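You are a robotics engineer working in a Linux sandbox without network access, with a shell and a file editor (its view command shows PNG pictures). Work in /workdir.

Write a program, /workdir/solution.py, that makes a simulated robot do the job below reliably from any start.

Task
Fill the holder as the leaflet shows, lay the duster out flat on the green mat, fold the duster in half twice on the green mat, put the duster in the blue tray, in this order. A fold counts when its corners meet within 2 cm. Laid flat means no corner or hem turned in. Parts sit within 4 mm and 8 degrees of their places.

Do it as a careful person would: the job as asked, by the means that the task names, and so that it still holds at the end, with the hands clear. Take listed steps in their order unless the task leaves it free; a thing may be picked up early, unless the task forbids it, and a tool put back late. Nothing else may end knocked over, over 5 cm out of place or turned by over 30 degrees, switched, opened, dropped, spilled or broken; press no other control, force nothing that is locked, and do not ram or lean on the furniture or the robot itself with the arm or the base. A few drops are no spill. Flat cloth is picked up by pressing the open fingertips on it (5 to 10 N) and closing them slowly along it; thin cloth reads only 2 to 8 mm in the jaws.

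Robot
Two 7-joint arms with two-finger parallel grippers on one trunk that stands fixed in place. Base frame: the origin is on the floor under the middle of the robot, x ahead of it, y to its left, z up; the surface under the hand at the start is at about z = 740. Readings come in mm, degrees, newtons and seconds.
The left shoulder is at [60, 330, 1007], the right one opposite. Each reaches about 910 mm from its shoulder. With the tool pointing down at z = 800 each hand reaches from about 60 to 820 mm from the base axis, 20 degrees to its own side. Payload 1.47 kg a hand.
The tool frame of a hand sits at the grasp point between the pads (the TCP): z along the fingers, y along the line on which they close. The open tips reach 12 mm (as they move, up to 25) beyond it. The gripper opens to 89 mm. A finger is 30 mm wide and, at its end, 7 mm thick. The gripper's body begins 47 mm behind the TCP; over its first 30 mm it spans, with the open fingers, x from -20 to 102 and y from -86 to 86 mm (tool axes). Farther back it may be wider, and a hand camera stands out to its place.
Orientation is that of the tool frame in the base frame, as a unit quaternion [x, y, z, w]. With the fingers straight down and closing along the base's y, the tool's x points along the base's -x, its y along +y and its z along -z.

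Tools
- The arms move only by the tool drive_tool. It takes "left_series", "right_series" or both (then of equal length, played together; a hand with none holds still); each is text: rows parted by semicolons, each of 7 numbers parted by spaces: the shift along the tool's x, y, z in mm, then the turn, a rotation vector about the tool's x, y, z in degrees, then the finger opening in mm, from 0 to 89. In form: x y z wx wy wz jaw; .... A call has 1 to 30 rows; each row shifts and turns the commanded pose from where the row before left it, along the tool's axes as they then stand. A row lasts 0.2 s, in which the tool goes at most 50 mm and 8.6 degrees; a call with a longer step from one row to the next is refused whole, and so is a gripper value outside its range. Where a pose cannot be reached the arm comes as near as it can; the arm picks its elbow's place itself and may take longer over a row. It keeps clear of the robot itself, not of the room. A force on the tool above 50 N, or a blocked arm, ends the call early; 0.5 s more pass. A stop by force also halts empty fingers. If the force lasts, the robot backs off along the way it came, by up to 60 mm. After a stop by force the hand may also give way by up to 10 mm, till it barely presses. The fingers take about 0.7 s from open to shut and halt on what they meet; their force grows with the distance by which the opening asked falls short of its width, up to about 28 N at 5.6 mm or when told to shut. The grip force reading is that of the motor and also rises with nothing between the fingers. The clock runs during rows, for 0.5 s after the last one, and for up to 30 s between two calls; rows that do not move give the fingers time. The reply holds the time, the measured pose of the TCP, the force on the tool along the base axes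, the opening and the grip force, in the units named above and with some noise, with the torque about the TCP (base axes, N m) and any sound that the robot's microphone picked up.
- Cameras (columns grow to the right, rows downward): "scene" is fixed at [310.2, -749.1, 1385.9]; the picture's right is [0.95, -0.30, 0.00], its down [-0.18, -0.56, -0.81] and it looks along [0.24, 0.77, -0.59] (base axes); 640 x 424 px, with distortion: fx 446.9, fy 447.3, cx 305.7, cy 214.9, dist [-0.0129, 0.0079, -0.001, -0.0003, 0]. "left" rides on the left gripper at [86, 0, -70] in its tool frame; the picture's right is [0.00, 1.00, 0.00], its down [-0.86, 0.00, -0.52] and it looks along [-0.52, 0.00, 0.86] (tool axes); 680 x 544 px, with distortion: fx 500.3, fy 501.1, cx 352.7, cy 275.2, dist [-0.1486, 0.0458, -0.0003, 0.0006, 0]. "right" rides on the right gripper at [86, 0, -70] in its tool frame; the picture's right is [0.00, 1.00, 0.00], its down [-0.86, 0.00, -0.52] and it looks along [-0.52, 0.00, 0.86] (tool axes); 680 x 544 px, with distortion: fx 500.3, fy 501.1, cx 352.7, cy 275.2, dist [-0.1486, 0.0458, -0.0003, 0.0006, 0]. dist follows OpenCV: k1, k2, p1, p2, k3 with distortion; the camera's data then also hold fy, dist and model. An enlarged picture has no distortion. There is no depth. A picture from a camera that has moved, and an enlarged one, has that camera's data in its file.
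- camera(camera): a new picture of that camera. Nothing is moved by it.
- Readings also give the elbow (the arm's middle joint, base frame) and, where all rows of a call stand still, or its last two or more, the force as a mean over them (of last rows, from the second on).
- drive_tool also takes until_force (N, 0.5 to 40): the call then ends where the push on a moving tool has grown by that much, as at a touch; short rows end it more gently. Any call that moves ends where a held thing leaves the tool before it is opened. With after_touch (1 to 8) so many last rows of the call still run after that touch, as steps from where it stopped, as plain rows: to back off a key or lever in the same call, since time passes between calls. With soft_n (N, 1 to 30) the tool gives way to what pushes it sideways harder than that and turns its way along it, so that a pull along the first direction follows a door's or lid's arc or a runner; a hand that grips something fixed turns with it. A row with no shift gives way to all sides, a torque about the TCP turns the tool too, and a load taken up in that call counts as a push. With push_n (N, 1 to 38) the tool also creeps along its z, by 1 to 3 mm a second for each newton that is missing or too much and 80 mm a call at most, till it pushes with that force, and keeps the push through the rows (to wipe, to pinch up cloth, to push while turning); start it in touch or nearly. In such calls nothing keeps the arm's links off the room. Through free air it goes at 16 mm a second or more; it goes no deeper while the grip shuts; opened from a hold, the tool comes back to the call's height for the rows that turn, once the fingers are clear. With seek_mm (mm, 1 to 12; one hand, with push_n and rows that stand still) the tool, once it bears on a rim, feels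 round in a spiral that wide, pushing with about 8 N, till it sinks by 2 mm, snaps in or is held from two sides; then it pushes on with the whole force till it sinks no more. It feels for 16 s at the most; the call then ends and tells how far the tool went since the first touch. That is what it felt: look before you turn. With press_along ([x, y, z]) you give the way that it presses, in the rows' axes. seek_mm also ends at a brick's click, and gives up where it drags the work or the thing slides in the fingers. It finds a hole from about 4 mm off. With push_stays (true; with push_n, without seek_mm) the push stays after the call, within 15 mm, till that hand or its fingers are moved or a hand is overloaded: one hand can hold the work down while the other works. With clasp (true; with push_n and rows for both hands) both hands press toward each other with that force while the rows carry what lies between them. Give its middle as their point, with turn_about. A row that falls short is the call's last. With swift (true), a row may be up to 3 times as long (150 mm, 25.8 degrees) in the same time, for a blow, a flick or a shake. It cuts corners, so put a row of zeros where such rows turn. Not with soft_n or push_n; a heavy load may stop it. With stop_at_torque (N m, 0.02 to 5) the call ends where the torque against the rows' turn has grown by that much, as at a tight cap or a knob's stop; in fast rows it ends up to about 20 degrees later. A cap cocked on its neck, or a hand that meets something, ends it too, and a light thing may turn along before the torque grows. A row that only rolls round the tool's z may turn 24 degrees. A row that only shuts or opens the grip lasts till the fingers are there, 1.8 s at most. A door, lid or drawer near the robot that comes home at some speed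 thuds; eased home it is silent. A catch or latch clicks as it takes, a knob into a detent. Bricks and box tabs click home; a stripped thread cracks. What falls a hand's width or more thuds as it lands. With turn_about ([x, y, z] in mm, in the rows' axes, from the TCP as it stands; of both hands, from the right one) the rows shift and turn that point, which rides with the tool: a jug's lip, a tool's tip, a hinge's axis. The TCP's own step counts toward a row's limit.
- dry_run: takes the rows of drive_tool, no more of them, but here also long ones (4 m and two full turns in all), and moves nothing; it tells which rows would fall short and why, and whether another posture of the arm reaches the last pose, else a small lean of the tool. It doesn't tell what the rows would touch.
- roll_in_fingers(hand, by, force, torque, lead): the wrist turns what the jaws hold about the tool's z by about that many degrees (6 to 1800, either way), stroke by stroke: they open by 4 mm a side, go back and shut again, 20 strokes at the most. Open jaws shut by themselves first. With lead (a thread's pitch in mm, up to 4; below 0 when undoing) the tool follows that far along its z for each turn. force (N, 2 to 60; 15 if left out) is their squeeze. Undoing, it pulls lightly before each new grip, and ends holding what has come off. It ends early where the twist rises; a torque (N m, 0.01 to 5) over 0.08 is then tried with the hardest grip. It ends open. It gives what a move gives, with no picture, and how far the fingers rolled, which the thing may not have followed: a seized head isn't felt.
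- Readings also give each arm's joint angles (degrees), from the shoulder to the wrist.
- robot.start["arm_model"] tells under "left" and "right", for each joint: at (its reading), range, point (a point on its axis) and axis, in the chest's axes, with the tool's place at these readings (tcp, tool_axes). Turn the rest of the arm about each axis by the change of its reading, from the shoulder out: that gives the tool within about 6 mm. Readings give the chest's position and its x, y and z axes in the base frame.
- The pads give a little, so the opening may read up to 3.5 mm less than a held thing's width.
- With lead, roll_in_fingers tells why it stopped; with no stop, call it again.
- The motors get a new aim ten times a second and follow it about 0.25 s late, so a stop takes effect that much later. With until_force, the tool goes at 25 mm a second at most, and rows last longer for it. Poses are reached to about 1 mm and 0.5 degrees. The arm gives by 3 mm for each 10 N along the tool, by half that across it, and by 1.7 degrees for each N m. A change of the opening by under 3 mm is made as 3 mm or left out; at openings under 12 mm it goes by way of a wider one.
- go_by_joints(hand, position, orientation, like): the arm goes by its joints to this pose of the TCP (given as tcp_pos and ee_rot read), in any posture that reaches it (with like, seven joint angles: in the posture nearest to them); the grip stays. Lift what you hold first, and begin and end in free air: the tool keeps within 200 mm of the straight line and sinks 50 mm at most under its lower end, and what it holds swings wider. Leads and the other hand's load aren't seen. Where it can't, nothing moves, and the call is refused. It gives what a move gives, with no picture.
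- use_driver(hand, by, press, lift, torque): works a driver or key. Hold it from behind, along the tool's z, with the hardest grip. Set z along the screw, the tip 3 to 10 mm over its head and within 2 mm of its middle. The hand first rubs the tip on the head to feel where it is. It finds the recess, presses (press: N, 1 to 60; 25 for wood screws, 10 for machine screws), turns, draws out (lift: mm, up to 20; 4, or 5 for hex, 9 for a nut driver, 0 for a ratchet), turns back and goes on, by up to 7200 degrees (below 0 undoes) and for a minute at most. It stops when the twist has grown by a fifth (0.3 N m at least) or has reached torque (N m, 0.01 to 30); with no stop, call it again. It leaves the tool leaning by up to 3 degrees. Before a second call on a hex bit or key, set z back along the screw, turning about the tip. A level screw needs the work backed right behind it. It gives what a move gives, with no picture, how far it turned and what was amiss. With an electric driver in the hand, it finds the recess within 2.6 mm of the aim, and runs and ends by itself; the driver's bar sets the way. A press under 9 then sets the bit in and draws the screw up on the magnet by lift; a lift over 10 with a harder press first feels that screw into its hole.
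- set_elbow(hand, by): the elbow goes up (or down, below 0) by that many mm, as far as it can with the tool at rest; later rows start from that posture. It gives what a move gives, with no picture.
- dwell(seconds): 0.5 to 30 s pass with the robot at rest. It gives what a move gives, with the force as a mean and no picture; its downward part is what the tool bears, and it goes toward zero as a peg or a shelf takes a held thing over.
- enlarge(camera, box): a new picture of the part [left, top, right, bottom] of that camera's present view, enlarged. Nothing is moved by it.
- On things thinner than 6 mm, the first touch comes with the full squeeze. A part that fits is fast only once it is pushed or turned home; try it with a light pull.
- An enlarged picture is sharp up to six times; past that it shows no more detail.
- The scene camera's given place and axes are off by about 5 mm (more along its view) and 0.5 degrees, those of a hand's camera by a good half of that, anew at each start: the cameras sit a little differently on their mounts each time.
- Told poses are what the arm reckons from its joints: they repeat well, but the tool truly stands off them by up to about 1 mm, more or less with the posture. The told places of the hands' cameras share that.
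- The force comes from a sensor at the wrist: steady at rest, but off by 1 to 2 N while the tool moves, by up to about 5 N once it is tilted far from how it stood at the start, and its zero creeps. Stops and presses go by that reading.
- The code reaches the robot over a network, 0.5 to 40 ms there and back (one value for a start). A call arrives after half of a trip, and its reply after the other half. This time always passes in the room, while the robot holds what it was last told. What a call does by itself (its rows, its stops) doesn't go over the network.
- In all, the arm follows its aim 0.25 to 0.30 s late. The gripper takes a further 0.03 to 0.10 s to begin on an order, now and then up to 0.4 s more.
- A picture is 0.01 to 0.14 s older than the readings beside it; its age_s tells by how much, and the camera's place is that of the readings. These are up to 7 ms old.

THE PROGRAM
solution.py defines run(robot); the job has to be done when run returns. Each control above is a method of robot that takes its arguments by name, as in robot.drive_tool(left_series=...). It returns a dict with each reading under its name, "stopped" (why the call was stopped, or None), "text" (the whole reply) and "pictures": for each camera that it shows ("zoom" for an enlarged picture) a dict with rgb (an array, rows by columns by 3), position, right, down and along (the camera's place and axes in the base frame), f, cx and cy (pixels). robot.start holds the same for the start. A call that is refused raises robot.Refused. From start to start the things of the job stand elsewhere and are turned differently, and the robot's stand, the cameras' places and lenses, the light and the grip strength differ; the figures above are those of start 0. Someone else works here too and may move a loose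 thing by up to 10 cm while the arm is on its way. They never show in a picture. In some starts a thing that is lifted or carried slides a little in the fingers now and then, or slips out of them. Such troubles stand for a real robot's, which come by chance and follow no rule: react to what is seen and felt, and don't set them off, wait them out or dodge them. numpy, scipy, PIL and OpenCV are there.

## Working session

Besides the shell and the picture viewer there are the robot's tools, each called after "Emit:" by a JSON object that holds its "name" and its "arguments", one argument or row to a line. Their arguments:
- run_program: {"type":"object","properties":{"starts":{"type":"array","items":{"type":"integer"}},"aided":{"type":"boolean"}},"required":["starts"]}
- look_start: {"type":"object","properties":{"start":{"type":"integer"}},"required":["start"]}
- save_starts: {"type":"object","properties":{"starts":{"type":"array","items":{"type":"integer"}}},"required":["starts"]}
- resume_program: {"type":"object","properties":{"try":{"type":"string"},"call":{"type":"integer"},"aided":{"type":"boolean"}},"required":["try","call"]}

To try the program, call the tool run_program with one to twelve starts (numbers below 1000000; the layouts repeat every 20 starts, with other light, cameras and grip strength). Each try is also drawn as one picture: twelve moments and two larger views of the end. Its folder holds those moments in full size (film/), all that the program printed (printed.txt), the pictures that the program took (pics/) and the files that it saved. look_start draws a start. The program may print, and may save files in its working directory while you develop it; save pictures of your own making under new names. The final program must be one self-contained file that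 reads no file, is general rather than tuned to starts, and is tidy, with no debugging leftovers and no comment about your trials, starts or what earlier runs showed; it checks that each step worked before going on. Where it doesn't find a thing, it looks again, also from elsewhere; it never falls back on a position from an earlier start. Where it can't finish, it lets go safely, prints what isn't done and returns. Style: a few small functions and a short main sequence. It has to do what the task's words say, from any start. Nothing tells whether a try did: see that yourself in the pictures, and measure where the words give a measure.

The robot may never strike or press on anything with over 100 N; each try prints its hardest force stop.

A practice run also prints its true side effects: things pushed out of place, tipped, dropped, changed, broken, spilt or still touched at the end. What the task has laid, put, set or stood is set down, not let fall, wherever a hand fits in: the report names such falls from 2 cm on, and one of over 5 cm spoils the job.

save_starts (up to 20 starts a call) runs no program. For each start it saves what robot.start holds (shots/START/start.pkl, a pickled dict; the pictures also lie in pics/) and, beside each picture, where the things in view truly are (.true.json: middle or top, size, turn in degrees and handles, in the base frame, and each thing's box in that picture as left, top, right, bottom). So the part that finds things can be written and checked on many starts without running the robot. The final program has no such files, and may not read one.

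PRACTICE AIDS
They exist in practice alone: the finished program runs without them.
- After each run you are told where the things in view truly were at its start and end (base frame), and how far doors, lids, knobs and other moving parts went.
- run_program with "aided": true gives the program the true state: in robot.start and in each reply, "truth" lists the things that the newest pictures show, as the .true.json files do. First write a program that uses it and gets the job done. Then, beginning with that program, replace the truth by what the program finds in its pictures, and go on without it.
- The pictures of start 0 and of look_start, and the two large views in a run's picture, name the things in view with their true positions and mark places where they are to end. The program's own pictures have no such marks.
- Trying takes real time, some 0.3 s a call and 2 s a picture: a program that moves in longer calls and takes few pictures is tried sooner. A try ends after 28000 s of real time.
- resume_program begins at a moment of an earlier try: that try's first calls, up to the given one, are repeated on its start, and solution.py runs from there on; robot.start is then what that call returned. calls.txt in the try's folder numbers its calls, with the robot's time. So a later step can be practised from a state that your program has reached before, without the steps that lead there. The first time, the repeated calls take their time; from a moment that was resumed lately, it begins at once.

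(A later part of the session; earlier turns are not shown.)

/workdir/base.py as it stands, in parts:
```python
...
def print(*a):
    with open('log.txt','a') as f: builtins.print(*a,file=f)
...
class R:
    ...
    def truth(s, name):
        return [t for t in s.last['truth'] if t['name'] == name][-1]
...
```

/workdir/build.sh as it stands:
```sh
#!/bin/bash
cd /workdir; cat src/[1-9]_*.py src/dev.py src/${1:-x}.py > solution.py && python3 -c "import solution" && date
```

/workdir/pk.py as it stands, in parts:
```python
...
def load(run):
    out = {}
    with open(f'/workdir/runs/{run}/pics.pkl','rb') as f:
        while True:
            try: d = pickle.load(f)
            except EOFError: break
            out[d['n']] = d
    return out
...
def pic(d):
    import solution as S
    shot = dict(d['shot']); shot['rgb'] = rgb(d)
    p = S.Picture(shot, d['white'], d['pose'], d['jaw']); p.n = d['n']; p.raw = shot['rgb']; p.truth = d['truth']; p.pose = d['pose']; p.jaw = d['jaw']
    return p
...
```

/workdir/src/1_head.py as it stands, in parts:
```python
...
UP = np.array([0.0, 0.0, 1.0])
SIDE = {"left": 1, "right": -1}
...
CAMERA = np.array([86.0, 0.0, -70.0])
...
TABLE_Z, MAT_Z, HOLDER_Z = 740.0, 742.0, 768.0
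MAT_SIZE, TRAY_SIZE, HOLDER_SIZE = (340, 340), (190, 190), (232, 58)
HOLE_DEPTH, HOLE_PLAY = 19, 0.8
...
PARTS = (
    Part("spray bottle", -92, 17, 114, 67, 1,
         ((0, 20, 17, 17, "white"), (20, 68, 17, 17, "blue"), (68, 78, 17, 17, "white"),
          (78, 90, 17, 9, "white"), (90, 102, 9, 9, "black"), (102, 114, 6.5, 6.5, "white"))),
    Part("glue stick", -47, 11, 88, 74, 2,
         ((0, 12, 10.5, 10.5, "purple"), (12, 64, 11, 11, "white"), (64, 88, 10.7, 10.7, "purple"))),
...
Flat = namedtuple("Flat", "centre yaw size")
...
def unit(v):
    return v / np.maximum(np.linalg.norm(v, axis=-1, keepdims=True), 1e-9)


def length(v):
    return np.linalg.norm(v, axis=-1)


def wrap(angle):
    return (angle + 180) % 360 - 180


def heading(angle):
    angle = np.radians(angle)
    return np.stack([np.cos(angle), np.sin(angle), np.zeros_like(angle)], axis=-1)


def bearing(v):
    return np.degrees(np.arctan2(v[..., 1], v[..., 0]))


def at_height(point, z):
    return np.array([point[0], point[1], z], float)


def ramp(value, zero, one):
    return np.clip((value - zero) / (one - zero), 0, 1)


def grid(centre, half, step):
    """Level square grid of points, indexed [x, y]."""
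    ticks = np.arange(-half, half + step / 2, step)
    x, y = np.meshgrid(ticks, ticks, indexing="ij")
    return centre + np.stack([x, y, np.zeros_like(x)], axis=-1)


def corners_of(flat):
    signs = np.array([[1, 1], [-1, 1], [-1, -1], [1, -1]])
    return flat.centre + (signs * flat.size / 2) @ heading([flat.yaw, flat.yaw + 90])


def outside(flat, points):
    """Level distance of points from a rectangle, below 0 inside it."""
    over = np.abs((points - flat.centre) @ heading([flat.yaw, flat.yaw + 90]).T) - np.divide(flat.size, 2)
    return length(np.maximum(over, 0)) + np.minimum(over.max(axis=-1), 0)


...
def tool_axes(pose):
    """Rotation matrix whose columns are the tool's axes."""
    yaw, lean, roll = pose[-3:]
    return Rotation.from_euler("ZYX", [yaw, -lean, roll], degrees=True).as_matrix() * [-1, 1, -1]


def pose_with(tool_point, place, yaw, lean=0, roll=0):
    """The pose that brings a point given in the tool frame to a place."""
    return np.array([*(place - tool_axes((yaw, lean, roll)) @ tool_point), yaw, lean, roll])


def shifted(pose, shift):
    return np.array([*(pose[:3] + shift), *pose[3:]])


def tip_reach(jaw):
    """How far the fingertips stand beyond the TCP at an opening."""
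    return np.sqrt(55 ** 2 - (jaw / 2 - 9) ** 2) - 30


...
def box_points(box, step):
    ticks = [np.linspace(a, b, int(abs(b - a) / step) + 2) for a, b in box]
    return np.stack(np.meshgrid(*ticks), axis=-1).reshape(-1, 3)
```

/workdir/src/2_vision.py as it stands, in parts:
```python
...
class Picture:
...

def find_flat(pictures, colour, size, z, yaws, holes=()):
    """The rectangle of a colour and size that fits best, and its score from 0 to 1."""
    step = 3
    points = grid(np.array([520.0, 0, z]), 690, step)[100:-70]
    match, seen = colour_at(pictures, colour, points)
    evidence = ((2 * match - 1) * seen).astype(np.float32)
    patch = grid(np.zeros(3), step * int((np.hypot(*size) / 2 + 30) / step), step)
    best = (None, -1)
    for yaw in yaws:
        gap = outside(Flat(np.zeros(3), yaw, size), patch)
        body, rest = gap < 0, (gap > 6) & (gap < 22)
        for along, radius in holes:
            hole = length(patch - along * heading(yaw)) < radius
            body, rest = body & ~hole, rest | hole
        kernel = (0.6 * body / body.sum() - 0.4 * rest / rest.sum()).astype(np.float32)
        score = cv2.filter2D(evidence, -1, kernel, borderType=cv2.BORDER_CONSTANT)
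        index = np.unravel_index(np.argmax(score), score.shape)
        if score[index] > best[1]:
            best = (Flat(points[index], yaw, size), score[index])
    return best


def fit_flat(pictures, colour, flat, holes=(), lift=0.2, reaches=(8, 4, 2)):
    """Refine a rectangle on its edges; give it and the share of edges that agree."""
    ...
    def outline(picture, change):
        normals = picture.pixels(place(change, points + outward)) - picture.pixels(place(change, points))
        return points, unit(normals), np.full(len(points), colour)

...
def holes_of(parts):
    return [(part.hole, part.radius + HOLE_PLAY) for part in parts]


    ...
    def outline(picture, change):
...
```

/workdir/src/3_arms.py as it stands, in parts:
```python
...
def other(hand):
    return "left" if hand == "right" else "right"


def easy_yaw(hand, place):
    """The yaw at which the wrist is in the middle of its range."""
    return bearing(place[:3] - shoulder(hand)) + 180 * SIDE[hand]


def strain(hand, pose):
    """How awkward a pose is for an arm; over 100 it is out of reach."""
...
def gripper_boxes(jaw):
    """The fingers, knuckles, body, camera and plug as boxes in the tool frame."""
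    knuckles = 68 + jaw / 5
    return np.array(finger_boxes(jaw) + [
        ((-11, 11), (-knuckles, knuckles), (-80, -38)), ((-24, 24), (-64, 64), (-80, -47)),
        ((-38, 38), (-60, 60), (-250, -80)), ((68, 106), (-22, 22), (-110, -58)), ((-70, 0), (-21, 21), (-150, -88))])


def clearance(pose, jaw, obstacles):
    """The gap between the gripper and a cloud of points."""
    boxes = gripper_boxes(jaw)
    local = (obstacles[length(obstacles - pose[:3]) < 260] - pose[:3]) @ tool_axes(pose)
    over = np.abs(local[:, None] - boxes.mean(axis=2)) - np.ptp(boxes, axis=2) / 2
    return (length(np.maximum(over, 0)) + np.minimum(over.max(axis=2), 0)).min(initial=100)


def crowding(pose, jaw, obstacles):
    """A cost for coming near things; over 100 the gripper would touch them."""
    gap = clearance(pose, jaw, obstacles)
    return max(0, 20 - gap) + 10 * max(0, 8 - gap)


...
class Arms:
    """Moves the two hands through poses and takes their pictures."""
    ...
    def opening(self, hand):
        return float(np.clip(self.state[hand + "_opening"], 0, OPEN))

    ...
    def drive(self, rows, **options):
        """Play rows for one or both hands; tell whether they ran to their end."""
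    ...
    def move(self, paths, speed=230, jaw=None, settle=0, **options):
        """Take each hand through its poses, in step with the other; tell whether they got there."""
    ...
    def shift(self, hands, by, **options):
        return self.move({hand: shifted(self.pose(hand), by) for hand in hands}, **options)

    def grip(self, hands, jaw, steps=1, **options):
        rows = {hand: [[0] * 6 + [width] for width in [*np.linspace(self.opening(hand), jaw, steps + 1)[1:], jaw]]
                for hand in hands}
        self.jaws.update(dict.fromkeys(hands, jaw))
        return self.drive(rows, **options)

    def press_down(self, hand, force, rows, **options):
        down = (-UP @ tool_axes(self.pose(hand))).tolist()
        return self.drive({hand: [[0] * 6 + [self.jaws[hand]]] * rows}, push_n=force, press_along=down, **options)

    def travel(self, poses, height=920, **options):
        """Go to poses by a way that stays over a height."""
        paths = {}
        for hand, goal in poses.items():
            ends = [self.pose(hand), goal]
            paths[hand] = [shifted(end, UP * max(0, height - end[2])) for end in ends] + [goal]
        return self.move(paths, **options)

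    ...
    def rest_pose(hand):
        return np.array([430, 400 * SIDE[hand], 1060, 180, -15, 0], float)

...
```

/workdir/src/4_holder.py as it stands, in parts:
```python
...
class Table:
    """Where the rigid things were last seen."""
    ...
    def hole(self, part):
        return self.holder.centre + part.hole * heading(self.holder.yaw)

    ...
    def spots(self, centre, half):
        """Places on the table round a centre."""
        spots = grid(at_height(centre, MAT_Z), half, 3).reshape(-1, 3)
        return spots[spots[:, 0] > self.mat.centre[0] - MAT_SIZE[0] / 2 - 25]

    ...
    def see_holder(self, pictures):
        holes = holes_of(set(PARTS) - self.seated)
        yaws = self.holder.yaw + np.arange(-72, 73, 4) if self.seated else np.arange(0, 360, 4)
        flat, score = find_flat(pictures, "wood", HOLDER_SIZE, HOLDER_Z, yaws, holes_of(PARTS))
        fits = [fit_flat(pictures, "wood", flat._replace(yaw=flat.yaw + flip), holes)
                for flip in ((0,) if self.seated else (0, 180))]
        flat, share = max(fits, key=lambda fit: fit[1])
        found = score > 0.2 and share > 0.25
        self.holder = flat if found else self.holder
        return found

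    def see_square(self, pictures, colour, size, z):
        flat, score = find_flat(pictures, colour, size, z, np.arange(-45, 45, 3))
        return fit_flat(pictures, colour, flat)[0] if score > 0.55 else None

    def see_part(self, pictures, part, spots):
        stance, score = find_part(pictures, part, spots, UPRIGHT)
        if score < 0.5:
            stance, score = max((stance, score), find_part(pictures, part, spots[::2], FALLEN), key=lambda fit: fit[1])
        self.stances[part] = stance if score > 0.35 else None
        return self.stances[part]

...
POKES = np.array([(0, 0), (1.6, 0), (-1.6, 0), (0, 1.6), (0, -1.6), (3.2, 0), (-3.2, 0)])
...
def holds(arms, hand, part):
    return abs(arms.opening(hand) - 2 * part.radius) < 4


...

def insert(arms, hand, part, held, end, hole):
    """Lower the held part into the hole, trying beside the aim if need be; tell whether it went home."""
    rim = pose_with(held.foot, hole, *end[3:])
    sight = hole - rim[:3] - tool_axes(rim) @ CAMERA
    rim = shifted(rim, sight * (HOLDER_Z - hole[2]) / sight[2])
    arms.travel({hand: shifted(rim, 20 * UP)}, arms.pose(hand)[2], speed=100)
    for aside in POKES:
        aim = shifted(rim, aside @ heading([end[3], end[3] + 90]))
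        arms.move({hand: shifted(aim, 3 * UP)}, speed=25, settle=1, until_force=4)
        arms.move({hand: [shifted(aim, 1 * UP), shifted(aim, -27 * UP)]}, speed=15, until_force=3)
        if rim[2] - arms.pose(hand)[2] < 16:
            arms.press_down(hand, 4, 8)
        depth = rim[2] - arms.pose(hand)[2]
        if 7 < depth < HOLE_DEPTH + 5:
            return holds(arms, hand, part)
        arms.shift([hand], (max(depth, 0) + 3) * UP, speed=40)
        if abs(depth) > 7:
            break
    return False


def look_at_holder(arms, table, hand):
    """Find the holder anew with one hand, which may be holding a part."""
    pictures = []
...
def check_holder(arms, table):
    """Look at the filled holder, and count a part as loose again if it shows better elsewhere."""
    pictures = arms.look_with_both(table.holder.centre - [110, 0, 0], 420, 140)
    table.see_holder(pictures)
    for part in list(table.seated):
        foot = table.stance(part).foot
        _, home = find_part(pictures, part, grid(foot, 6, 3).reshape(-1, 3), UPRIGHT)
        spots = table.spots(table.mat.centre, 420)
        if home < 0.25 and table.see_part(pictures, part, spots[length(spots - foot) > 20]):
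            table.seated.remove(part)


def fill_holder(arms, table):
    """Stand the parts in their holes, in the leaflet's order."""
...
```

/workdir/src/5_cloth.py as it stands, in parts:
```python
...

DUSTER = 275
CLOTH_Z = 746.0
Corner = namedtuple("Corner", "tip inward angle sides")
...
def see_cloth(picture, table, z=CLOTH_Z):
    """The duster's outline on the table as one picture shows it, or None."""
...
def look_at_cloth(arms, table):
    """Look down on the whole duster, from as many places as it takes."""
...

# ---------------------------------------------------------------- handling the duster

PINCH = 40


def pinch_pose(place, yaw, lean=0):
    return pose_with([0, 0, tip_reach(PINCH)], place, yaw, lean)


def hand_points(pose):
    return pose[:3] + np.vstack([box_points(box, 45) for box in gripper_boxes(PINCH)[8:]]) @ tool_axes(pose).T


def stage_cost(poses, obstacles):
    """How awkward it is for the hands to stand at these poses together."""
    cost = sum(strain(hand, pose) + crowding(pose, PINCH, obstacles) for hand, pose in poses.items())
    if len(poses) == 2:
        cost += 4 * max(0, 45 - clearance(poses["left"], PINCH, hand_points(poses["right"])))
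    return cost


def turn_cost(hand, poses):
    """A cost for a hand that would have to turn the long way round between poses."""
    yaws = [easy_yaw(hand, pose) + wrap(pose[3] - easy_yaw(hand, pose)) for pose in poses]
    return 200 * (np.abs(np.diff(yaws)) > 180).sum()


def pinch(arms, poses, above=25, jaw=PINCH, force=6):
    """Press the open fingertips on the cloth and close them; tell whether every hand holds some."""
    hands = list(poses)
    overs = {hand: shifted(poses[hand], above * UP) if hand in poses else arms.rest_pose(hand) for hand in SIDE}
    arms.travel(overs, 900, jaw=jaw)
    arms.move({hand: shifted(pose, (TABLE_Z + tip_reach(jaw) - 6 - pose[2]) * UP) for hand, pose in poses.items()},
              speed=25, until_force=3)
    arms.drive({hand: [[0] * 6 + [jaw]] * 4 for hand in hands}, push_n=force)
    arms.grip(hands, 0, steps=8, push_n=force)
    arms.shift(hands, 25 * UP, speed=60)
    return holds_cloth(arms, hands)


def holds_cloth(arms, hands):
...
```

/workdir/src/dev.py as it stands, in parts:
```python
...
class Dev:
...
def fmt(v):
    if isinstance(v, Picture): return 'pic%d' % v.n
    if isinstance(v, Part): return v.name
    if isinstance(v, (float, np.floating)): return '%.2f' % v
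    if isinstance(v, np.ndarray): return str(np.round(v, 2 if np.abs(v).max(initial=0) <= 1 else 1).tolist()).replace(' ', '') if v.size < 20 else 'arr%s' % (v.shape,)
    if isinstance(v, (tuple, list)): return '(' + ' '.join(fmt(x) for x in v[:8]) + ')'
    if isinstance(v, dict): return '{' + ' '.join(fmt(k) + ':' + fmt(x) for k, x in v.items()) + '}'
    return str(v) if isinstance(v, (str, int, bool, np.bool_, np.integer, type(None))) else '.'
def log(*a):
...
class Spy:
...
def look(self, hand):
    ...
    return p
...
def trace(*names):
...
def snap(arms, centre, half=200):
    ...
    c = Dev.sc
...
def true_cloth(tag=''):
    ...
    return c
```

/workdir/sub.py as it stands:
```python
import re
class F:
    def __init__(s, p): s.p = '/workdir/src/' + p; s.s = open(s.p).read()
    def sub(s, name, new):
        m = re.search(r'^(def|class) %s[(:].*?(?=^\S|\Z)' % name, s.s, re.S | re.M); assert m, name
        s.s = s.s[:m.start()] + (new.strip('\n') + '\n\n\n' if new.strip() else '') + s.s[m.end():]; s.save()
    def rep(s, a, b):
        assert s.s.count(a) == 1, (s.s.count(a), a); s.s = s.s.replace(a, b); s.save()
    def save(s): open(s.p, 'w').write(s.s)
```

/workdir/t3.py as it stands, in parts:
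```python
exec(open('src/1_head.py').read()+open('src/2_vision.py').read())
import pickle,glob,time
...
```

View /workdir/v/a.jpg

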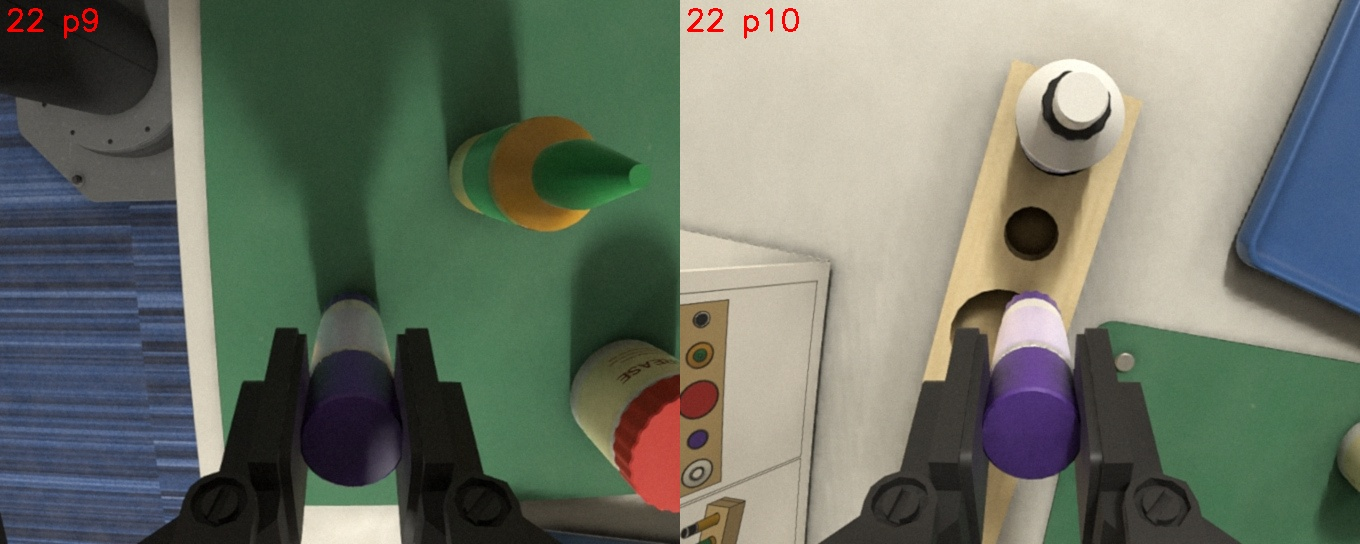

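```bash
cd /workdir; python3 - <<'E'
from sub import F
f = F('4_holder.py')
f.sub('insert', '''
def insert(arms, hand, part, held, end, hole):
    """Lower the held part into the hole, trying beside the aim if need be; tell whether it went home."""
    rim = pose_with(held.foot, hole, *end[3:])
    sight = hole - rim[:3] - tool_axes(rim) @ CAMERA
    rim = shifted(rim, sight * (HOLDER_Z - hole[2]) / sight[2])
    arms.travel({hand: shifted(rim, 22 * UP)}, arms.pose(hand)[2], speed=100)
    depth = 0
    for aside in POKES:
        aim = shifted(rim, aside @ heading([end[3], end[3] + 90]))
        if arms.move({hand: shifted(aim, (4 - depth) * UP)}, speed=25, settle=1, until_force=3):
            arms.move({hand: [shifted(aim, (2 - depth) * UP), shifted(aim, -27 * UP)]}, speed=15, until_force=3)
        if rim[2] - arms.pose(hand)[2] < 16:
            arms.press_down(hand, 4, 6)
        depth = rim[2] - arms.pose(hand)[2]
        if 6 < depth < HOLE_DEPTH + 5:
            return holds(arms, hand, part)
        arms.shift([hand], (max(depth, 0) + 9) * UP, speed=50)
        if abs(depth) > 6:
            break
        depth = min(depth, 0)
    return False
''')
f.rep('''        holes = holes_of(set(PARTS) - self.seated)
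        yaws = self.holder.yaw + np.arange(-72, 73, 4) if self.seated else np.arange(0, 360, 4)
        flat, score = find_flat(pictures, "wood", HOLDER_SIZE, HOLDER_Z, yaws, holes_of(PARTS))
        fits = [fit_flat(pictures, "wood", flat._replace(yaw=flat.yaw + flip), holes)
                for flip in ((0,) if self.seated else (0, 180))]
        flat, share = max(fits, key=lambda fit: fit[1])
        found = score > 0.2 and share > 0.25
        self.holder = flat if found else self.holder
        return found
''', '''        if self.holder:
            search = (self.holder.centre, 130, self.holder.yaw + np.arange(-60, 61, 4))
        else:
            search = (at_height(self.mat.centre, HOLDER_Z), 390, np.arange(0, 360, 4))
        flat, score = find_flat(pictures, "wood", HOLDER_SIZE, *search, holes_of(PARTS))
        guesses = [flat, self.holder or flat._replace(yaw=flat.yaw + 180)]
        fits = [fit_flat(pictures, "wood", guess, holes_of(set(PARTS) - self.seated)) for guess in guesses]
        flat, share = max(fits, key=lambda fit: fit[1])
        found = share > 0.25 and (score > 0.3 or bool(self.seated))
        self.holder = flat if found else self.holder
        return found
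''')
f.rep("flat, score = find_flat(pictures, colour, size, z, np.arange(-45, 45, 3))", "flat, score = find_flat(pictures, colour, size, np.array([720, -100, z]), 510, np.arange(-45, 45, 3))")
f.rep("if home < 0.25 and table.see_part(pictures, part, spots[length(spots - foot) > 20]):", "if home < 0.25 and table.see_part(pictures, part, spots[outside(table.holder, spots) > 5]):")
f = F('2_vision.py')
f.rep('''def find_flat(pictures, colour, size, z, yaws, holes=()):
    """The rectangle of a colour and size that fits best, and its score from 0 to 1."""
    step = 3
    points = grid(np.array([520.0, 0, z]), 690, step)[100:-70]
''', '''def find_flat(pictures, colour, size, centre, half, yaws, holes=()):
    """The rectangle of a colour and size that fits best round a centre, and its score from 0 to 1."""
    step = 3
    rim = int((np.hypot(*size) / 2 + 30) / step)
    points = grid(centre, half + rim * step, step)
''')
f.rep("patch = grid(np.zeros(3), step * int((np.hypot(*size) / 2 + 30) / step), step)", "patch = grid(np.zeros(3), rim * step, step)")
f.rep("borderType=cv2.BORDER_CONSTANT)", "borderType=cv2.BORDER_CONSTANT)[rim:-rim, rim:-rim]")
f.rep("Flat(points[index], yaw, size)", "Flat(points[rim:, rim:][index], yaw, size)")

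f = F('5_cloth.py')
f.s = f.s[:f.s.index('# ---------------------------------------------------------------- handling the duster')] + '''# ---------------------------------------------------------------- handling the duster

PINCH = 36
LEANS = [(lean, 0) for lean in (0, -12, 12, -24, 24, -36, 36)]
TILTS = sorted(product((0, -20, 20, -40, 40), repeat=2), key=lambda tilt: np.hypot(*tilt))


def fingertips(pose):
    return pose[:3] + tool_axes(pose)[:, 2] * tip_reach(0)


def easy_pose(hand, place, yaw, obstacles, tilts=TILTS):
    """The cost and the pose of the most upright way to bring the fingertips to a place."""
    best = (np.inf, None)
    for tilt in tilts:
        pose = pose_with([0, 0, tip_reach(0)], place, yaw, *tilt)
        cost = 0.4 * np.hypot(*tilt) + strain(hand, pose)
        if cost < best[0]:
            best = min(best, (cost + crowding(pose, PINCH, obstacles), pose), key=lambda option: option[0])
    return best


def hand_points(pose):
    return pose[:3] + np.vstack([box_points(box, 45) for box in gripper_boxes(PINCH)[8:]]) @ tool_axes(pose).T


def jostle(left, right):
    """A cost for hands that come near each other."""
    return 4 * max(0, 45 - clearance(left, PINCH, hand_points(right)))


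def turn_cost(hand, poses):
    """A cost for a hand that would have to turn the long way round between poses."""
    yaws = [easy_yaw(hand, pose) + wrap(pose[3] - easy_yaw(hand, pose)) for pose in poses]
    return 200 * (np.abs(np.diff(yaws)) > 180).sum()


def pinch(arms, poses, inwards, above=35, jaw=PINCH, force=6):
    """Press the open fingertips on the cloth and close them inward; tell whether every hand holds some."""
    hands = list(poses)
    overs = {hand: shifted(poses[hand], above * UP) if hand in poses else arms.rest_pose(hand) for hand in SIDE}
    arms.travel(overs, 900, jaw=jaw)
    arms.move({hand: shifted(pose, -12 * UP) for hand, pose in poses.items()}, speed=25, until_force=3)
    arms.drive({hand: [[0] * 6 + [jaw]] * 5 for hand in hands}, push_n=force)
    rows = {}
    for hand in hands:
        across = heading(inwards[hand]) @ tool_axes(poses[hand])[:, 1]
        rows[hand] = [[0, across * jaw / 18, 0, 0, 0, 0, width] for width in np.linspace(jaw, 0, 9)[1:]] + [[0] * 7]
    arms.drive(rows, push_n=force)
    arms.shift(hands, 15 * UP, speed=60, jaw=0)
    return holds_cloth(arms, hands)


def holds_cloth(arms, hands):
    return all(arms.opening(hand) > 0.6 for hand in hands)


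def release(arms, hands, onward=0 * UP, jaw=24):
    arms.grip(hands, jaw, steps=2)
    arms.move({hand: [shifted(arms.pose(hand), onward + lift * UP) for lift in (8, 70)] for hand in hands}, speed=80)


def laying_place(table):
    """The middle of the free square, as much on the mat as can be, where the duster is to lie."""
    edge = box_points(((-DUSTER / 2, DUSTER / 2),) * 2 + ((0, 0),), 15)
    shifts = grid(np.zeros(3), 90, 5).reshape(-1, 3)
    places = table.mat.centre + shifts
    holder, tray = (outside(flat, places[:, None] + edge).min(axis=1) for flat in (table.holder, table.tray))
    off_mat = np.maximum(np.abs(shifts) - (MAT_SIZE[0] - DUSTER) / 2, 0)
    cost = (0.2 * length(shifts) + off_mat.sum(axis=1) + 4 * np.maximum(off_mat[:, 0] - 12, 0)
            + 0.5 * np.maximum(55 - holder, 0) + 6 * np.maximum(14 - holder, 0) + 4 * np.maximum(16 - tray, 0))
    return at_height(places[np.argmin(cost)], CLOTH_Z)


def drag_out(arms, table, corner):
    """Lift the duster by one corner and trail it across the mat."""
    obstacles, place = table.obstacles(), laying_place(table)
    plans = []
    for (hand, side), flip, turn in product(SIDE.items(), (0, 180), (0, -30, 30)):
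        cost, grasp = easy_pose(hand, corner.tip + 18 * heading(corner.inward), corner.inward + flip + turn, obstacles, LEANS)
        plans.append((cost + abs(turn) / 3 - 10 * side, hand, grasp))
    _, hand, grasp = min(plans, key=lambda plan: plan[0])
    if pinch(arms, {hand: grasp}, {hand: corner.inward}, 50):
        way = [at_height(table.duster, CLOTH_Z + 390)] + [place + [-20, y, z] for y, z in ((-130, 390), (-110, 350), (170, 25), (215, 10))]
        path = [easy_pose(hand, point, 180, obstacles)[1] for point in way]
        arms.move({hand: path[:2]}, speed=170, settle=3)
        arms.move({hand: path[2:]}, speed=130)
    release(arms, [hand])


def plan_spread(table, corners):
    """The cost, the grasps, their inward bearings and the later yaws of the best way to take two corners."""
    obstacles, place = table.obstacles(), laying_place(table)
    plans = []
    for pair in permutations(corners):
        apart = pair[0].tip - pair[1].tip
        if apart[1] < -0.2 * length(apart):
            continue
        options = []
        for (hand, side), corner in zip(SIDE.items(), pair):
            options.append([])
            line = bearing(-side * apart)
            point = corner.tip + 8 * heading(corner.inward) + 9 * heading(line)
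            for flip, turn in product((0, 180), (0, -25, 25, -50, 50)):
                taking, grasp = easy_pose(hand, point, line + flip + turn, obstacles, LEANS)
                putting, end = easy_pose(hand, place + np.array([1, side, 0]) * (DUSTER / 2 - 16), flip + turn - side * 90, obstacles)
                options[-1].append((taking + putting + abs(turn) / 2 + turn_cost(hand, [grasp, end]), grasp, end))
        for left, right in product(*(sorted(option, key=lambda entry: entry[0])[:4] for option in options)):
            cost = left[0] + right[0] + jostle(left[1], right[1]) + jostle(left[2], right[2])
            plans.append((cost, *(dict(zip(SIDE, both)) for both in ((left[1], right[1]), [corner.inward for corner in pair], (left[2][3], right[2][3])))))
    return min(plans, key=lambda plan: plan[0])


def span(arms):
    return length(fingertips(arms.pose("left")) - fingertips(arms.pose("right")))


def part_hands(arms, by, **options):
    return arms.move({hand: shifted(arms.pose(hand), [0, side * by / 2, 0]) for hand, side in SIDE.items()}, **options)


def spread(arms, table, grasps, inwards, yaws):
    """Lift the duster by two places on its hem, pull it taut and trail it onto the mat."""
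    obstacles, place = table.obstacles(), laying_place(table)

    def paths(way, width):
        return {hand: [easy_pose(hand, place + [x, side * width / 2, z], yaws[hand], obstacles)[1] for x, z in way]
                for hand, side in SIDE.items()}

    if not pinch(arms, grasps, inwards):
        return release(arms, SIDE)
    arms.look('left'), arms.look('right')
    arms.shift(SIDE, 130 * UP, speed=130)
    arms.move(paths([(-DUSTER / 2 - 50, DUSTER + 20)], span(arms) - 12), speed=130, settle=2)
    part_hands(arms, 1.45 * DUSTER - span(arms), speed=9, until_force=2)
    log('TAUT', span(arms), arms.opening('left'), arms.opening('right'))
    part_hands(arms, -4)
    snap(arms, arms.pose('left')[:3] - [0, 120, 150])
    arms.move(paths([(-DUSTER / 2 - 35, DUSTER - 30), (DUSTER / 2 - 60, 25), (DUSTER / 2 - 20, 4)], span(arms)), speed=110)
    release(arms, SIDE, 20 * heading(0))


def hem_beside(cloth, corner, distance):
    """A point on the straighter hem, at a distance from a corner."""
    way = 1 if length(corner.sides[0]) > length(corner.sides[1]) else -1
    k = np.argmin(length(cloth.outline - corner.tip)) + way * distance
    before, point, after = cloth.outline[np.add(k, [-10, 0, 10]) % len(cloth.outline)]
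    return Corner(point, bearing(after - before) + 90, 180, np.zeros((2, 3)))


def sharpness(corner):
    """How much a pointed place looks like one of the duster's own corners, from 0 to 1."""
    return ramp(corner.angle, 125, 95) * 0.9 + 0.1


def pair_choices(cloth):
    """Pairs of places to spread the duster by, each with its promise."""
    for a, b in combinations(cloth.corners, 2):
        apart = length(a.tip - b.tip) / DUSTER
        hem = max((a.sides @ unit(b.tip - a.tip)).max(), (b.sides @ unit(a.tip - b.tip)).max()) / DUSTER
        promise = sharpness(a) * sharpness(b)
        if apart > 1.12:
            a, b = sorted((a, b), key=lambda corner: corner.angle)
            yield 0.45 * promise, (a, hem_beside(cloth, b, 70))
        elif apart > 0.55:
            yield promise * (0.25 + 0.4 * ramp(apart, 0.65, 0.9) + 0.35 * min(hem, 1)) * (1 - 0.6 * ramp(apart, 1.04, 1.1)), (a, b)


def rectangle_of(cloth):
    centre, size, yaw = cv2.minAreaRect(cloth.outline[:, :2].astype(np.float32))
    return Flat(at_height(centre, CLOTH_Z), yaw, size)


def fold(arms, table, starts, goals, flap=26, short=24, rise=0.75, tip=0, sweep=25, jaw=PINCH):
    """Carry one edge of the duster over to the opposite edge."""
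    obstacles = table.obstacles()
    onward = unit(np.mean(list(goals.values()), axis=0) - np.mean(list(starts.values()), axis=0))
    grasps = {}
    for hand in starts:
        point = starts[hand] + onward * (flap - jaw / 2)
        yaw = bearing(starts[other(hand)] - starts[hand]) if len(starts) == 2 else bearing(onward) + 90 * np.sign(onward[1])
        grasps[hand] = easy_pose(hand, point, yaw, obstacles, LEANS)[1]
    if pinch(arms, grasps, dict.fromkeys(starts, bearing(onward)), 20, jaw):
        [arms.look(hand) for hand in starts]
        paths = {}
        for hand in starts:
            start, end = starts[hand] + onward * flap, goals[hand] - onward * short + 8 * UP
            roll = tip * np.sign(onward @ tool_axes(grasps[hand])[:, 1])
            paths[hand] = [pose_with([0, 0, tip_reach(0)], start + t * (end - start) + UP * up * rise * length(end - start) / 2, *grasps[hand][3:5], -t * roll)
                           for t, up in ((0.15, 0.5), (0.4, 1), (0.6, 1), (0.9, 0.35), (1, 0))]
        arms.move(paths, speed=90)
        [arms.look(hand) for hand in starts]
        true_cloth('held')
    release(arms, list(starts), onward * sweep)


'''
f.save()
E
cat > src/x.py <<'E'
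trace('fit_flat', 'take', 'see_held', 'see_hole', 'insert', 'seat', 'turn_up', 'check_holder', 'Table.see_holder', 'Table.see_part', 'pinch', 'plan_spread')
def show(cloth, tag):
    own = true_cloth(tag)
    idx = [int(np.argmin(length(own[:, :2] - c.tip[:2]))) if length(own[:, :2] - c.tip[:2]).min() < 18 else None for c in cloth.corners]
    log('CLOTH', cloth.area / DUSTER ** 2, np.array(rectangle_of(cloth).size), [(c.tip[:2], int(c.angle), i) for c, i in zip(cloth.corners, idx)])
    return own
def run(robot):
    arms = Arms(Spy(robot)); table = Table()
    try:
        fill_holder(arms, table)
        log('HOLDER DONE')
        table.duster = table.heap.mean(axis=0); table.heap = np.zeros((0, 3))
        rng = np.random.default_rng(int(table.duster[1] * 100))
        for it in range(8):
            cloth = look_at_cloth(arms, table)
            own = show(cloth, it)
            if length(own - np.roll(own, 1, 0)).min() > 245 and Dev.truth['duster']['lies_open'] > 0.9:
                c = corners_of(rectangle_of(cloth)); m = c.mean(0)
                fl, fr, nl, nr = [c[np.argmax((c - m) @ d)] for d in ([1, 1, 0], [1, -1, 0], [-1, 1, 0], [-1, -1, 0])]
                v = unit(fr - fl) * 15
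                kw = dict(tip=[0, 30][rng.integers(2)], sweep=[0, 25][rng.integers(2)])
                log('ACT fold', kw); fold(arms, table, dict(left=fl + v, right=fr - v), dict(left=nl + v, right=nr - v), **kw)
                cloth = look_at_cloth(arms, table); own = show(cloth, 'f1')
                c = corners_of(rectangle_of(cloth)); m = c.mean(0)
                fl, fr, nl, nr = [c[np.argmax((c - m) @ d)] for d in ([1, 1, 0], [1, -1, 0], [-1, 1, 0], [-1, -1, 0])]
                log('ACT fold2'); fold(arms, table, dict(left=(fl + nl) / 2), dict(left=(fr + nr) / 2 + 6 * UP), flap=34, short=30, jaw=46, **kw)
                show(look_at_cloth(arms, table), 'f2')
                break
            choices = sorted(pair_choices(cloth), key=lambda c: -c[0] * rng.uniform(0.85, 1))
            for promise, pair in choices[:4]:
                plan = plan_spread(table, pair)
                if plan[0] < 170 and promise > 0.12:
                    log('ACT spread', promise, pair[0].tip[:2], pair[1].tip[:2]); spread(arms, table, *plan[1:]); break
            else:
                log('ACT drag'); drag_out(arms, table, min(cloth.corners, key=lambda c: c.angle - 0.3 * length(c.tip - cloth.centre)))
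        else:
            show(look_at_cloth(arms, table), 'end')
    except Exception:
        import traceback; log(traceback.format_exc())
    log('DONE')
E
sed -i 's/^DUSTER = 275/DUSTER = 265/' src/5_cloth.py; ./build.sh; cat > t8.py <<'E'
import pk, solution as S, numpy as np, time, cv2
S.log=lambda *a: None
for s in (24,25):
    D = pk.load(f'007_start{s}'); P = [pk.pic(D[n]) for n in (1,2,3,4)]
    t = S.Table(); t.mat = t.see_square(P[:2], 'mat', S.MAT_SIZE, S.MAT_Z); t.see_holder(P); t.tray = t.see_square(P, "blue", S.TRAY_SIZE, 760); t.seated=set(S.PARTS)
    print(t.mat, t.tray, t.holder)
    for n in sorted(D)[-2:]:
        c = S.see_cloth(pk.pic(D[n]), t); ch = sorted(S.pair_choices(c), key=lambda c:-c[0]); t0=time.time()
        print([round(x[0],2) for x in ch], S.fmt(S.plan_spread(t, ch[0][1])), time.time()-t0)
for s,ns in ((22,(25,26)),(38,(20,21))):
    D = pk.load(f'007_start{s}'); P = [pk.pic(D[n]) for n in (1,2,3,4)]
    t = S.Table(); t.mat = t.see_square(P[:2], 'mat', S.MAT_SIZE, S.MAT_Z); t.see_holder(P); t.seated=set(S.PARTS); print(t.holder, t.see_holder([pk.pic(D[n]) for n in ns]), t.holder)
E
python3 t8.py
```

```text
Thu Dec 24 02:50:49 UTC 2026
Flat(centre=array([446.9,  53.1, 740.6]), yaw=np.float64(-0.12059664110319088), size=(340, 340)) Flat(centre=array([ 416.7, -241.2,  759.5]), yaw=np.float64(-6.430361586387609), size=(190, 190)) Flat(centre=array([713. , -62.6, 766.8]), yaw=np.float64(268.52275050813586), size=(232, 58))
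[np.float64(0.33), np.float64(0.1)] (23.47 {left:[435.2,270.8,770.3,-74.6,0.0,0.0] right:[505.0,11.2,770.3,285.4,0.0,0.0]} {left:-96.44 right:142.16} {left:-90.00 right:270.00}) 0.32068705558776855
[np.float64(0.45), np.float64(0.27), np.float64(0.09)] (20.68 {left:[428.3,273.5,770.3,-92.8,0.0,0.0] right:[422.2,3.9,770.3,267.2,0.0,0.0]} {left:-100.83 right:38.90} {left:-90.00 right:270.00}) 0.3262627124786377
Flat(centre=array([ 497.2, -148.4,  741.4]), yaw=np.float64(0.06638285845712766), size=(340, 340)) Flat(centre=array([ 455.9, -442.2,  759.7]), yaw=np.float64(6.34449032850115), size=(190, 190)) Flat(centre=array([ 706.9, -116.3,  768.5]), yaw=np.float64(270.002862419919), size=(232, 58))
[np.float64(0.45), np.float64(0.27), np.float64(0.19)] (27.86 {left:[469.3,71.5,770.3,99.2,0.0,0.0] right:[503.9,-167.1,770.3,99.2,0.0,0.0]} {left:-107.63 right:170.21} {left:90.00 right:90.00}) 0.3206009864807129
[np.float64(0.43), np.float64(0.34), np.float64(0.2)] (26.94 {left:[472.5,68.8,770.3,104.5,0.0,0.0] right:[529.6,-185.6,770.3,104.5,0.0,0.0]} {left:-70.47 right:173.65} {left:90.00 right:90.00}) 0.3283848762512207
Flat(centre=array([ 711.2, -310.8,  768.4]), yaw=np.float64(83.43362981866078), size=(232, 58)) True Flat(centre=array([ 713.9, -311.4,  768.6]), yaw=np.float64(82.70086607746688), size=(232, 58))
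Flat(centre=array([ 717.5, -213.5,  767.7]), yaw=np.float64(281.1106123497691), size=(232, 58)) True Flat(centre=array([ 718.9, -213.7,  767.5]), yaw=np.float64(280.0562458685797), size=(232, 58))
```

Emit:
{"name": "run_program", "arguments": {
  "starts": [42,44,45,56,57,58],
  "aided": true
}}

```text
start 42: the program ran to its end; ended at 429 s after 245 calls; force stops 0; side effects: none; picture: runs/008_start42/film.png
truly, at the start (base frame, mm): wooden holder middle [712.0, -310.0, 753.0], turned 84.0 degrees; spray bottle middle [587.0, -272.0, 799.0], turned 106.0 degrees; glue stick middle [379.0, -236.0, 786.0], turned -35.0 degrees; grease pot middle [488.0, -268.0, 766.0], turned 171.0 degrees; oil bottle middle [428.0, -183.0, 791.0], turned -171.0 degrees; nozzle tube middle [599.0, 2.0, 774.0], turned -75.0 degrees; duster middle [506.0, 167.0, 759.0], its own corners [[609.0, 205.0, 751.0], [570.0, 143.0, 752.0], [419.0, 140.0, 742.0], [473.0, 249.0, 741.0]], 23% lying open; green mat top [497.0, -148.0, 742.0], turned -90.0 degrees; blue tray top [496.0, -435.0, 744.0], turned -102.0 degrees; blue tray middle [496.0, -435.0, 751.0], turned -102.0 degrees
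truly, at the end (base frame, mm): wooden holder middle [712.0, -310.0, 753.0], turned 84.0 degrees; spray bottle middle [703.0, -402.0, 806.0], turned 85.0 degrees; glue stick middle [706.0, -357.0, 793.0], turned 156.0 degrees; grease pot middle [712.0, -306.0, 773.0], turned -149.0 degrees; oil bottle middle [717.0, -252.0, 798.0], turned -110.0 degrees; nozzle tube middle [722.0, -212.0, 781.0], turned -35.0 degrees; duster middle [423.0, -195.0, 748.0], its own corners [[368.0, -283.0, 757.0], [378.0, -220.0, 747.0], [366.0, -196.0, 787.0], [370.0, -264.0, 753.0]], 29% lying open; green mat top [497.0, -148.0, 742.0], turned -90.0 degrees; blue tray top [496.0, -435.0, 744.0], turned -102.0 degrees; blue tray middle [496.0, -435.0, 751.0], turned -102.0 degrees

start 44: the program ran to its end; ended at 303 s after 173 calls; force stops 0; side effects: none; picture: runs/008_start44/film.png
truly, at the start (base frame, mm): wooden holder middle [714.0, -63.0, 753.0], turned -91.0 degrees; spray bottle middle [408.0, -44.0, 799.0], turned 8.0 degrees; glue stick middle [516.0, -1.0, 786.0], turned 122.0 degrees; grease pot middle [472.0, 84.0, 766.0], turned 133.0 degrees; oil bottle middle [512.0, -69.0, 791.0], turned 103.0 degrees; nozzle tube middle [342.0, 30.0, 774.0], turned -104.0 degrees; duster middle [462.0, 377.0, 758.0], its own corners [[560.0, 432.0, 741.0], [527.0, 371.0, 775.0], [385.0, 333.0, 741.0], [382.0, 424.0, 755.0]], 23% lying open; green mat top [447.0, 52.0, 742.0], turned -90.0 degrees; blue tray top [418.0, -242.0, 744.0], turned -96.0 degrees; blue tray middle [418.0, -242.0, 751.0], turned -96.0 degrees; leaflet middle [868.0, 36.0, 873.0], turned -89.0 degrees
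truly, at the end (base frame, mm): wooden holder middle [714.0, -63.0, 753.0], turned -91.0 degrees; spray bottle middle [717.0, 29.0, 806.0], turned 38.0 degrees; glue stick middle [716.0, -17.0, 793.0], turned 162.0 degrees; grease pot middle [715.0, -65.0, 773.0], turned 122.0 degrees; oil bottle middle [712.0, -119.0, 798.0], turned 143.0 degrees; nozzle tube middle [711.0, -160.0, 781.0], turned -71.0 degrees; duster middle [382.0, 58.0, 745.0], its own corners [[313.0, 192.0, 746.0], [313.0, 181.0, 752.0], [326.0, -83.0, 745.0], [317.0, -76.0, 743.0]], 50% lying open; green mat top [447.0, 52.0, 742.0], turned -90.0 degrees; blue tray top [418.0, -242.0, 744.0], turned -96.0 degrees; blue tray middle [418.0, -242.0, 751.0], turned -96.0 degrees

start 45: the program ran to its end; ended at 290 s after 164 calls; force stops 0; side effects: none; picture: runs/008_start45/film.png
truly, at the start (base frame, mm): wooden holder middle [708.0, -115.0, 753.0], turned -90.0 degrees; spray bottle middle [499.0, -270.0, 799.0], turned -20.0 degrees; glue stick middle [641.0, -125.0, 786.0], turned -109.0 degrees; grease pot middle [543.0, -6.0, 766.0], turned -28.0 degrees; oil bottle middle [392.0, -138.0, 791.0], turned -173.0 degrees; nozzle tube middle [492.0, -158.0, 774.0], turned 109.0 degrees; duster middle [493.0, 168.0, 757.0], its own corners [[597.0, 199.0, 741.0], [546.0, 137.0, 764.0], [402.0, 113.0, 741.0], [440.0, 248.0, 741.0]], 26% lying open; green mat top [497.0, -148.0, 742.0], turned -90.0 degrees; blue tray top [455.0, -442.0, 744.0], turned -84.0 degrees; blue tray middle [455.0, -442.0, 751.0], turned -84.0 degrees
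truly, at the end (base frame, mm): wooden holder middle [707.0, -115.0, 753.0], turned -90.0 degrees; spray bottle middle [708.0, -24.0, 806.0], turned -2.0 degrees; glue stick middle [706.0, -68.0, 793.0], turned -47.0 degrees; grease pot middle [707.0, -119.0, 773.0], turned -8.0 degrees; oil bottle middle [705.0, -170.0, 798.0], turned -95.0 degrees; nozzle tube middle [705.0, -212.0, 781.0], turned 168.0 degrees; duster middle [488.0, -183.0, 750.0], its own corners [[508.0, -118.0, 751.0], [453.0, -124.0, 769.0], [347.0, -257.0, 747.0], [602.0, -278.0, 755.0]], 52% lying open; green mat top [497.0, -148.0, 742.0], turned -90.0 degrees; blue tray top [455.0, -442.0, 744.0], turned -84.0 degrees; blue tray middle [455.0, -442.0, 751.0], turned -84.0 degrees; leaflet middle [893.0, -103.0, 873.0], turned -82.0 degrees

start 56: the program ran to its end; ended at 425 s after 221 calls; force stops 0; side effects: none; picture: runs/008_start56/film.png
truly, at the start (base frame, mm): wooden holder middle [763.0, -71.0, 753.0], turned -88.0 degrees; spray bottle middle [675.0, -9.0, 799.0], turned -139.0 degrees; glue stick middle [538.0, -169.0, 786.0], turned -87.0 degrees; grease pot middle [489.0, -78.0, 766.0], turned 98.0 degrees; oil bottle middle [669.0, -100.0, 791.0], turned -45.0 degrees; nozzle tube middle [459.0, -139.0, 774.0], turned -169.0 degrees; duster middle [524.0, 264.0, 758.0], its own corners [[584.0, 331.0, 741.0], [587.0, 248.0, 766.0], [446.0, 222.0, 742.0], [489.0, 330.0, 741.0]], 23% lying open; green mat top [547.0, -48.0, 742.0], turned -90.0 degrees; blue tray top [548.0, -347.0, 744.0], turned -84.0 degrees; blue tray middle [548.0, -347.0, 751.0], turned -84.0 degrees
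truly, at the end (base frame, mm): wooden holder middle [763.0, -71.0, 753.0], turned -88.0 degrees; spray bottle middle [761.0, 20.0, 806.0], turned -128.0 degrees; glue stick middle [761.0, -25.0, 793.0], turned -36.0 degrees; grease pot middle [763.0, -74.0, 773.0], turned 117.0 degrees; oil bottle middle [764.0, -127.0, 798.0], turned 4.0 degrees; nozzle tube middle [765.0, -168.0, 781.0], turned -118.0 degrees; duster middle [467.0, -69.0, 751.0], its own corners [[393.0, -133.0, 747.0], [403.0, -142.0, 743.0], [375.0, -4.0, 743.0], [416.0, -129.0, 774.0]], 31% lying open; green mat top [547.0, -48.0, 742.0], turned -90.0 degrees; blue tray top [548.0, -347.0, 744.0], turned -84.0 degrees

start 57: the program ran to its end; ended at 301 s after 172 calls; force stops 0; side effects: none; picture: runs/008_start57/film.png
truly, at the start (base frame, mm): wooden holder middle [768.0, -71.0, 753.0], turned -86.0 degrees; spray bottle middle [523.0, 82.0, 799.0], turned 127.0 degrees; glue stick middle [582.0, -78.0, 786.0], turned -178.0 degrees; grease pot middle [685.0, -93.0, 766.0], turned 68.0 degrees; oil bottle middle [573.0, 7.0, 791.0], turned 37.0 degrees; nozzle tube middle [399.0, 30.0, 774.0], turned -145.0 degrees; duster middle [493.0, 279.0, 757.0], its own corners [[590.0, 335.0, 742.0], [560.0, 261.0, 761.0], [410.0, 240.0, 742.0], [411.0, 331.0, 741.0]], 24% lying open; green mat top [547.0, -48.0, 742.0], turned -90.0 degrees; blue tray top [595.0, -349.0, 744.0], turned -89.0 degrees; blue tray middle [595.0, -349.0, 751.0], turned -89.0 degrees
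truly, at the end (base frame, mm): wooden holder middle [768.0, -71.0, 753.0], turned -86.0 degrees; spray bottle middle [762.0, 20.0, 806.0], turned 138.0 degrees; glue stick middle [766.0, -24.0, 793.0], turned -139.0 degrees; grease pot middle [769.0, -74.0, 773.0], turned 99.0 degrees; oil bottle middle [774.0, -126.0, 798.0], turned 79.0 degrees; nozzle tube middle [777.0, -169.0, 781.0], turned -114.0 degrees; duster middle [481.0, -101.0, 749.0], its own corners [[430.0, -169.0, 754.0], [419.0, -43.0, 755.0], [425.0, -195.0, 743.0], [433.0, -186.0, 750.0]], 32% lying open; green mat top [547.0, -48.0, 742.0], turned -90.0 degrees; blue tray top [595.0, -349.0, 744.0], turned -89.0 degrees; blue tray middle [595.0, -349.0, 751.0], turned -89.0 degrees

start 58: the program ran to its end; ended at 307 s after 170 calls; force stops 0; side effects: none; picture: runs/008_start58/film.png
truly, at the start (base frame, mm): wooden holder middle [718.0, -214.0, 753.0], turned -79.0 degrees; spray bottle middle [570.0, -135.0, 799.0], turned -26.0 degrees; glue stick middle [432.0, 47.0, 786.0], turned -43.0 degrees; grease pot middle [448.0, -167.0, 766.0], turned 41.0 degrees; oil bottle middle [640.0, 37.0, 791.0], turned 105.0 degrees; nozzle tube middle [596.0, -204.0, 774.0], turned 29.0 degrees; duster middle [507.0, 184.0, 754.0], its own corners [[608.0, 199.0, 743.0], [581.0, 147.0, 764.0], [398.0, 104.0, 741.0], [480.0, 267.0, 741.0]], 25% lying open; green mat top [497.0, -98.0, 742.0], turned -90.0 degrees; blue tray top [525.0, -395.0, 744.0], turned -98.0 degrees; blue tray middle [525.0, -395.0, 751.0], turned -98.0 degrees
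truly, at the end (base frame, mm): wooden holder middle [718.0, -214.0, 753.0], turned -79.0 degrees; spray bottle middle [701.0, -125.0, 806.0], turned -26.0 degrees; glue stick middle [710.0, -167.0, 793.0], turned -3.0 degrees; grease pot middle [719.0, -217.0, 773.0], turned 80.0 degrees; oil bottle middle [727.0, -269.0, 798.0], turned 14.0 degrees; nozzle tube middle [737.0, -311.0, 781.0], turned 109.0 degrees; duster middle [415.0, -99.0, 746.0], its own corners [[345.0, 12.0, 744.0], [356.0, 40.0, 743.0], [340.0, -232.0, 743.0], [365.0, -219.0, 762.0]], 50% lying open; green mat top [497.0, -98.0, 742.0], turned -90.0 degrees; blue tray top [525.0, -395.0, 744.0], turned -98.0 degrees; blue tray middle [525.0, -395.0, 751.0], turned -98.0 degrees
```

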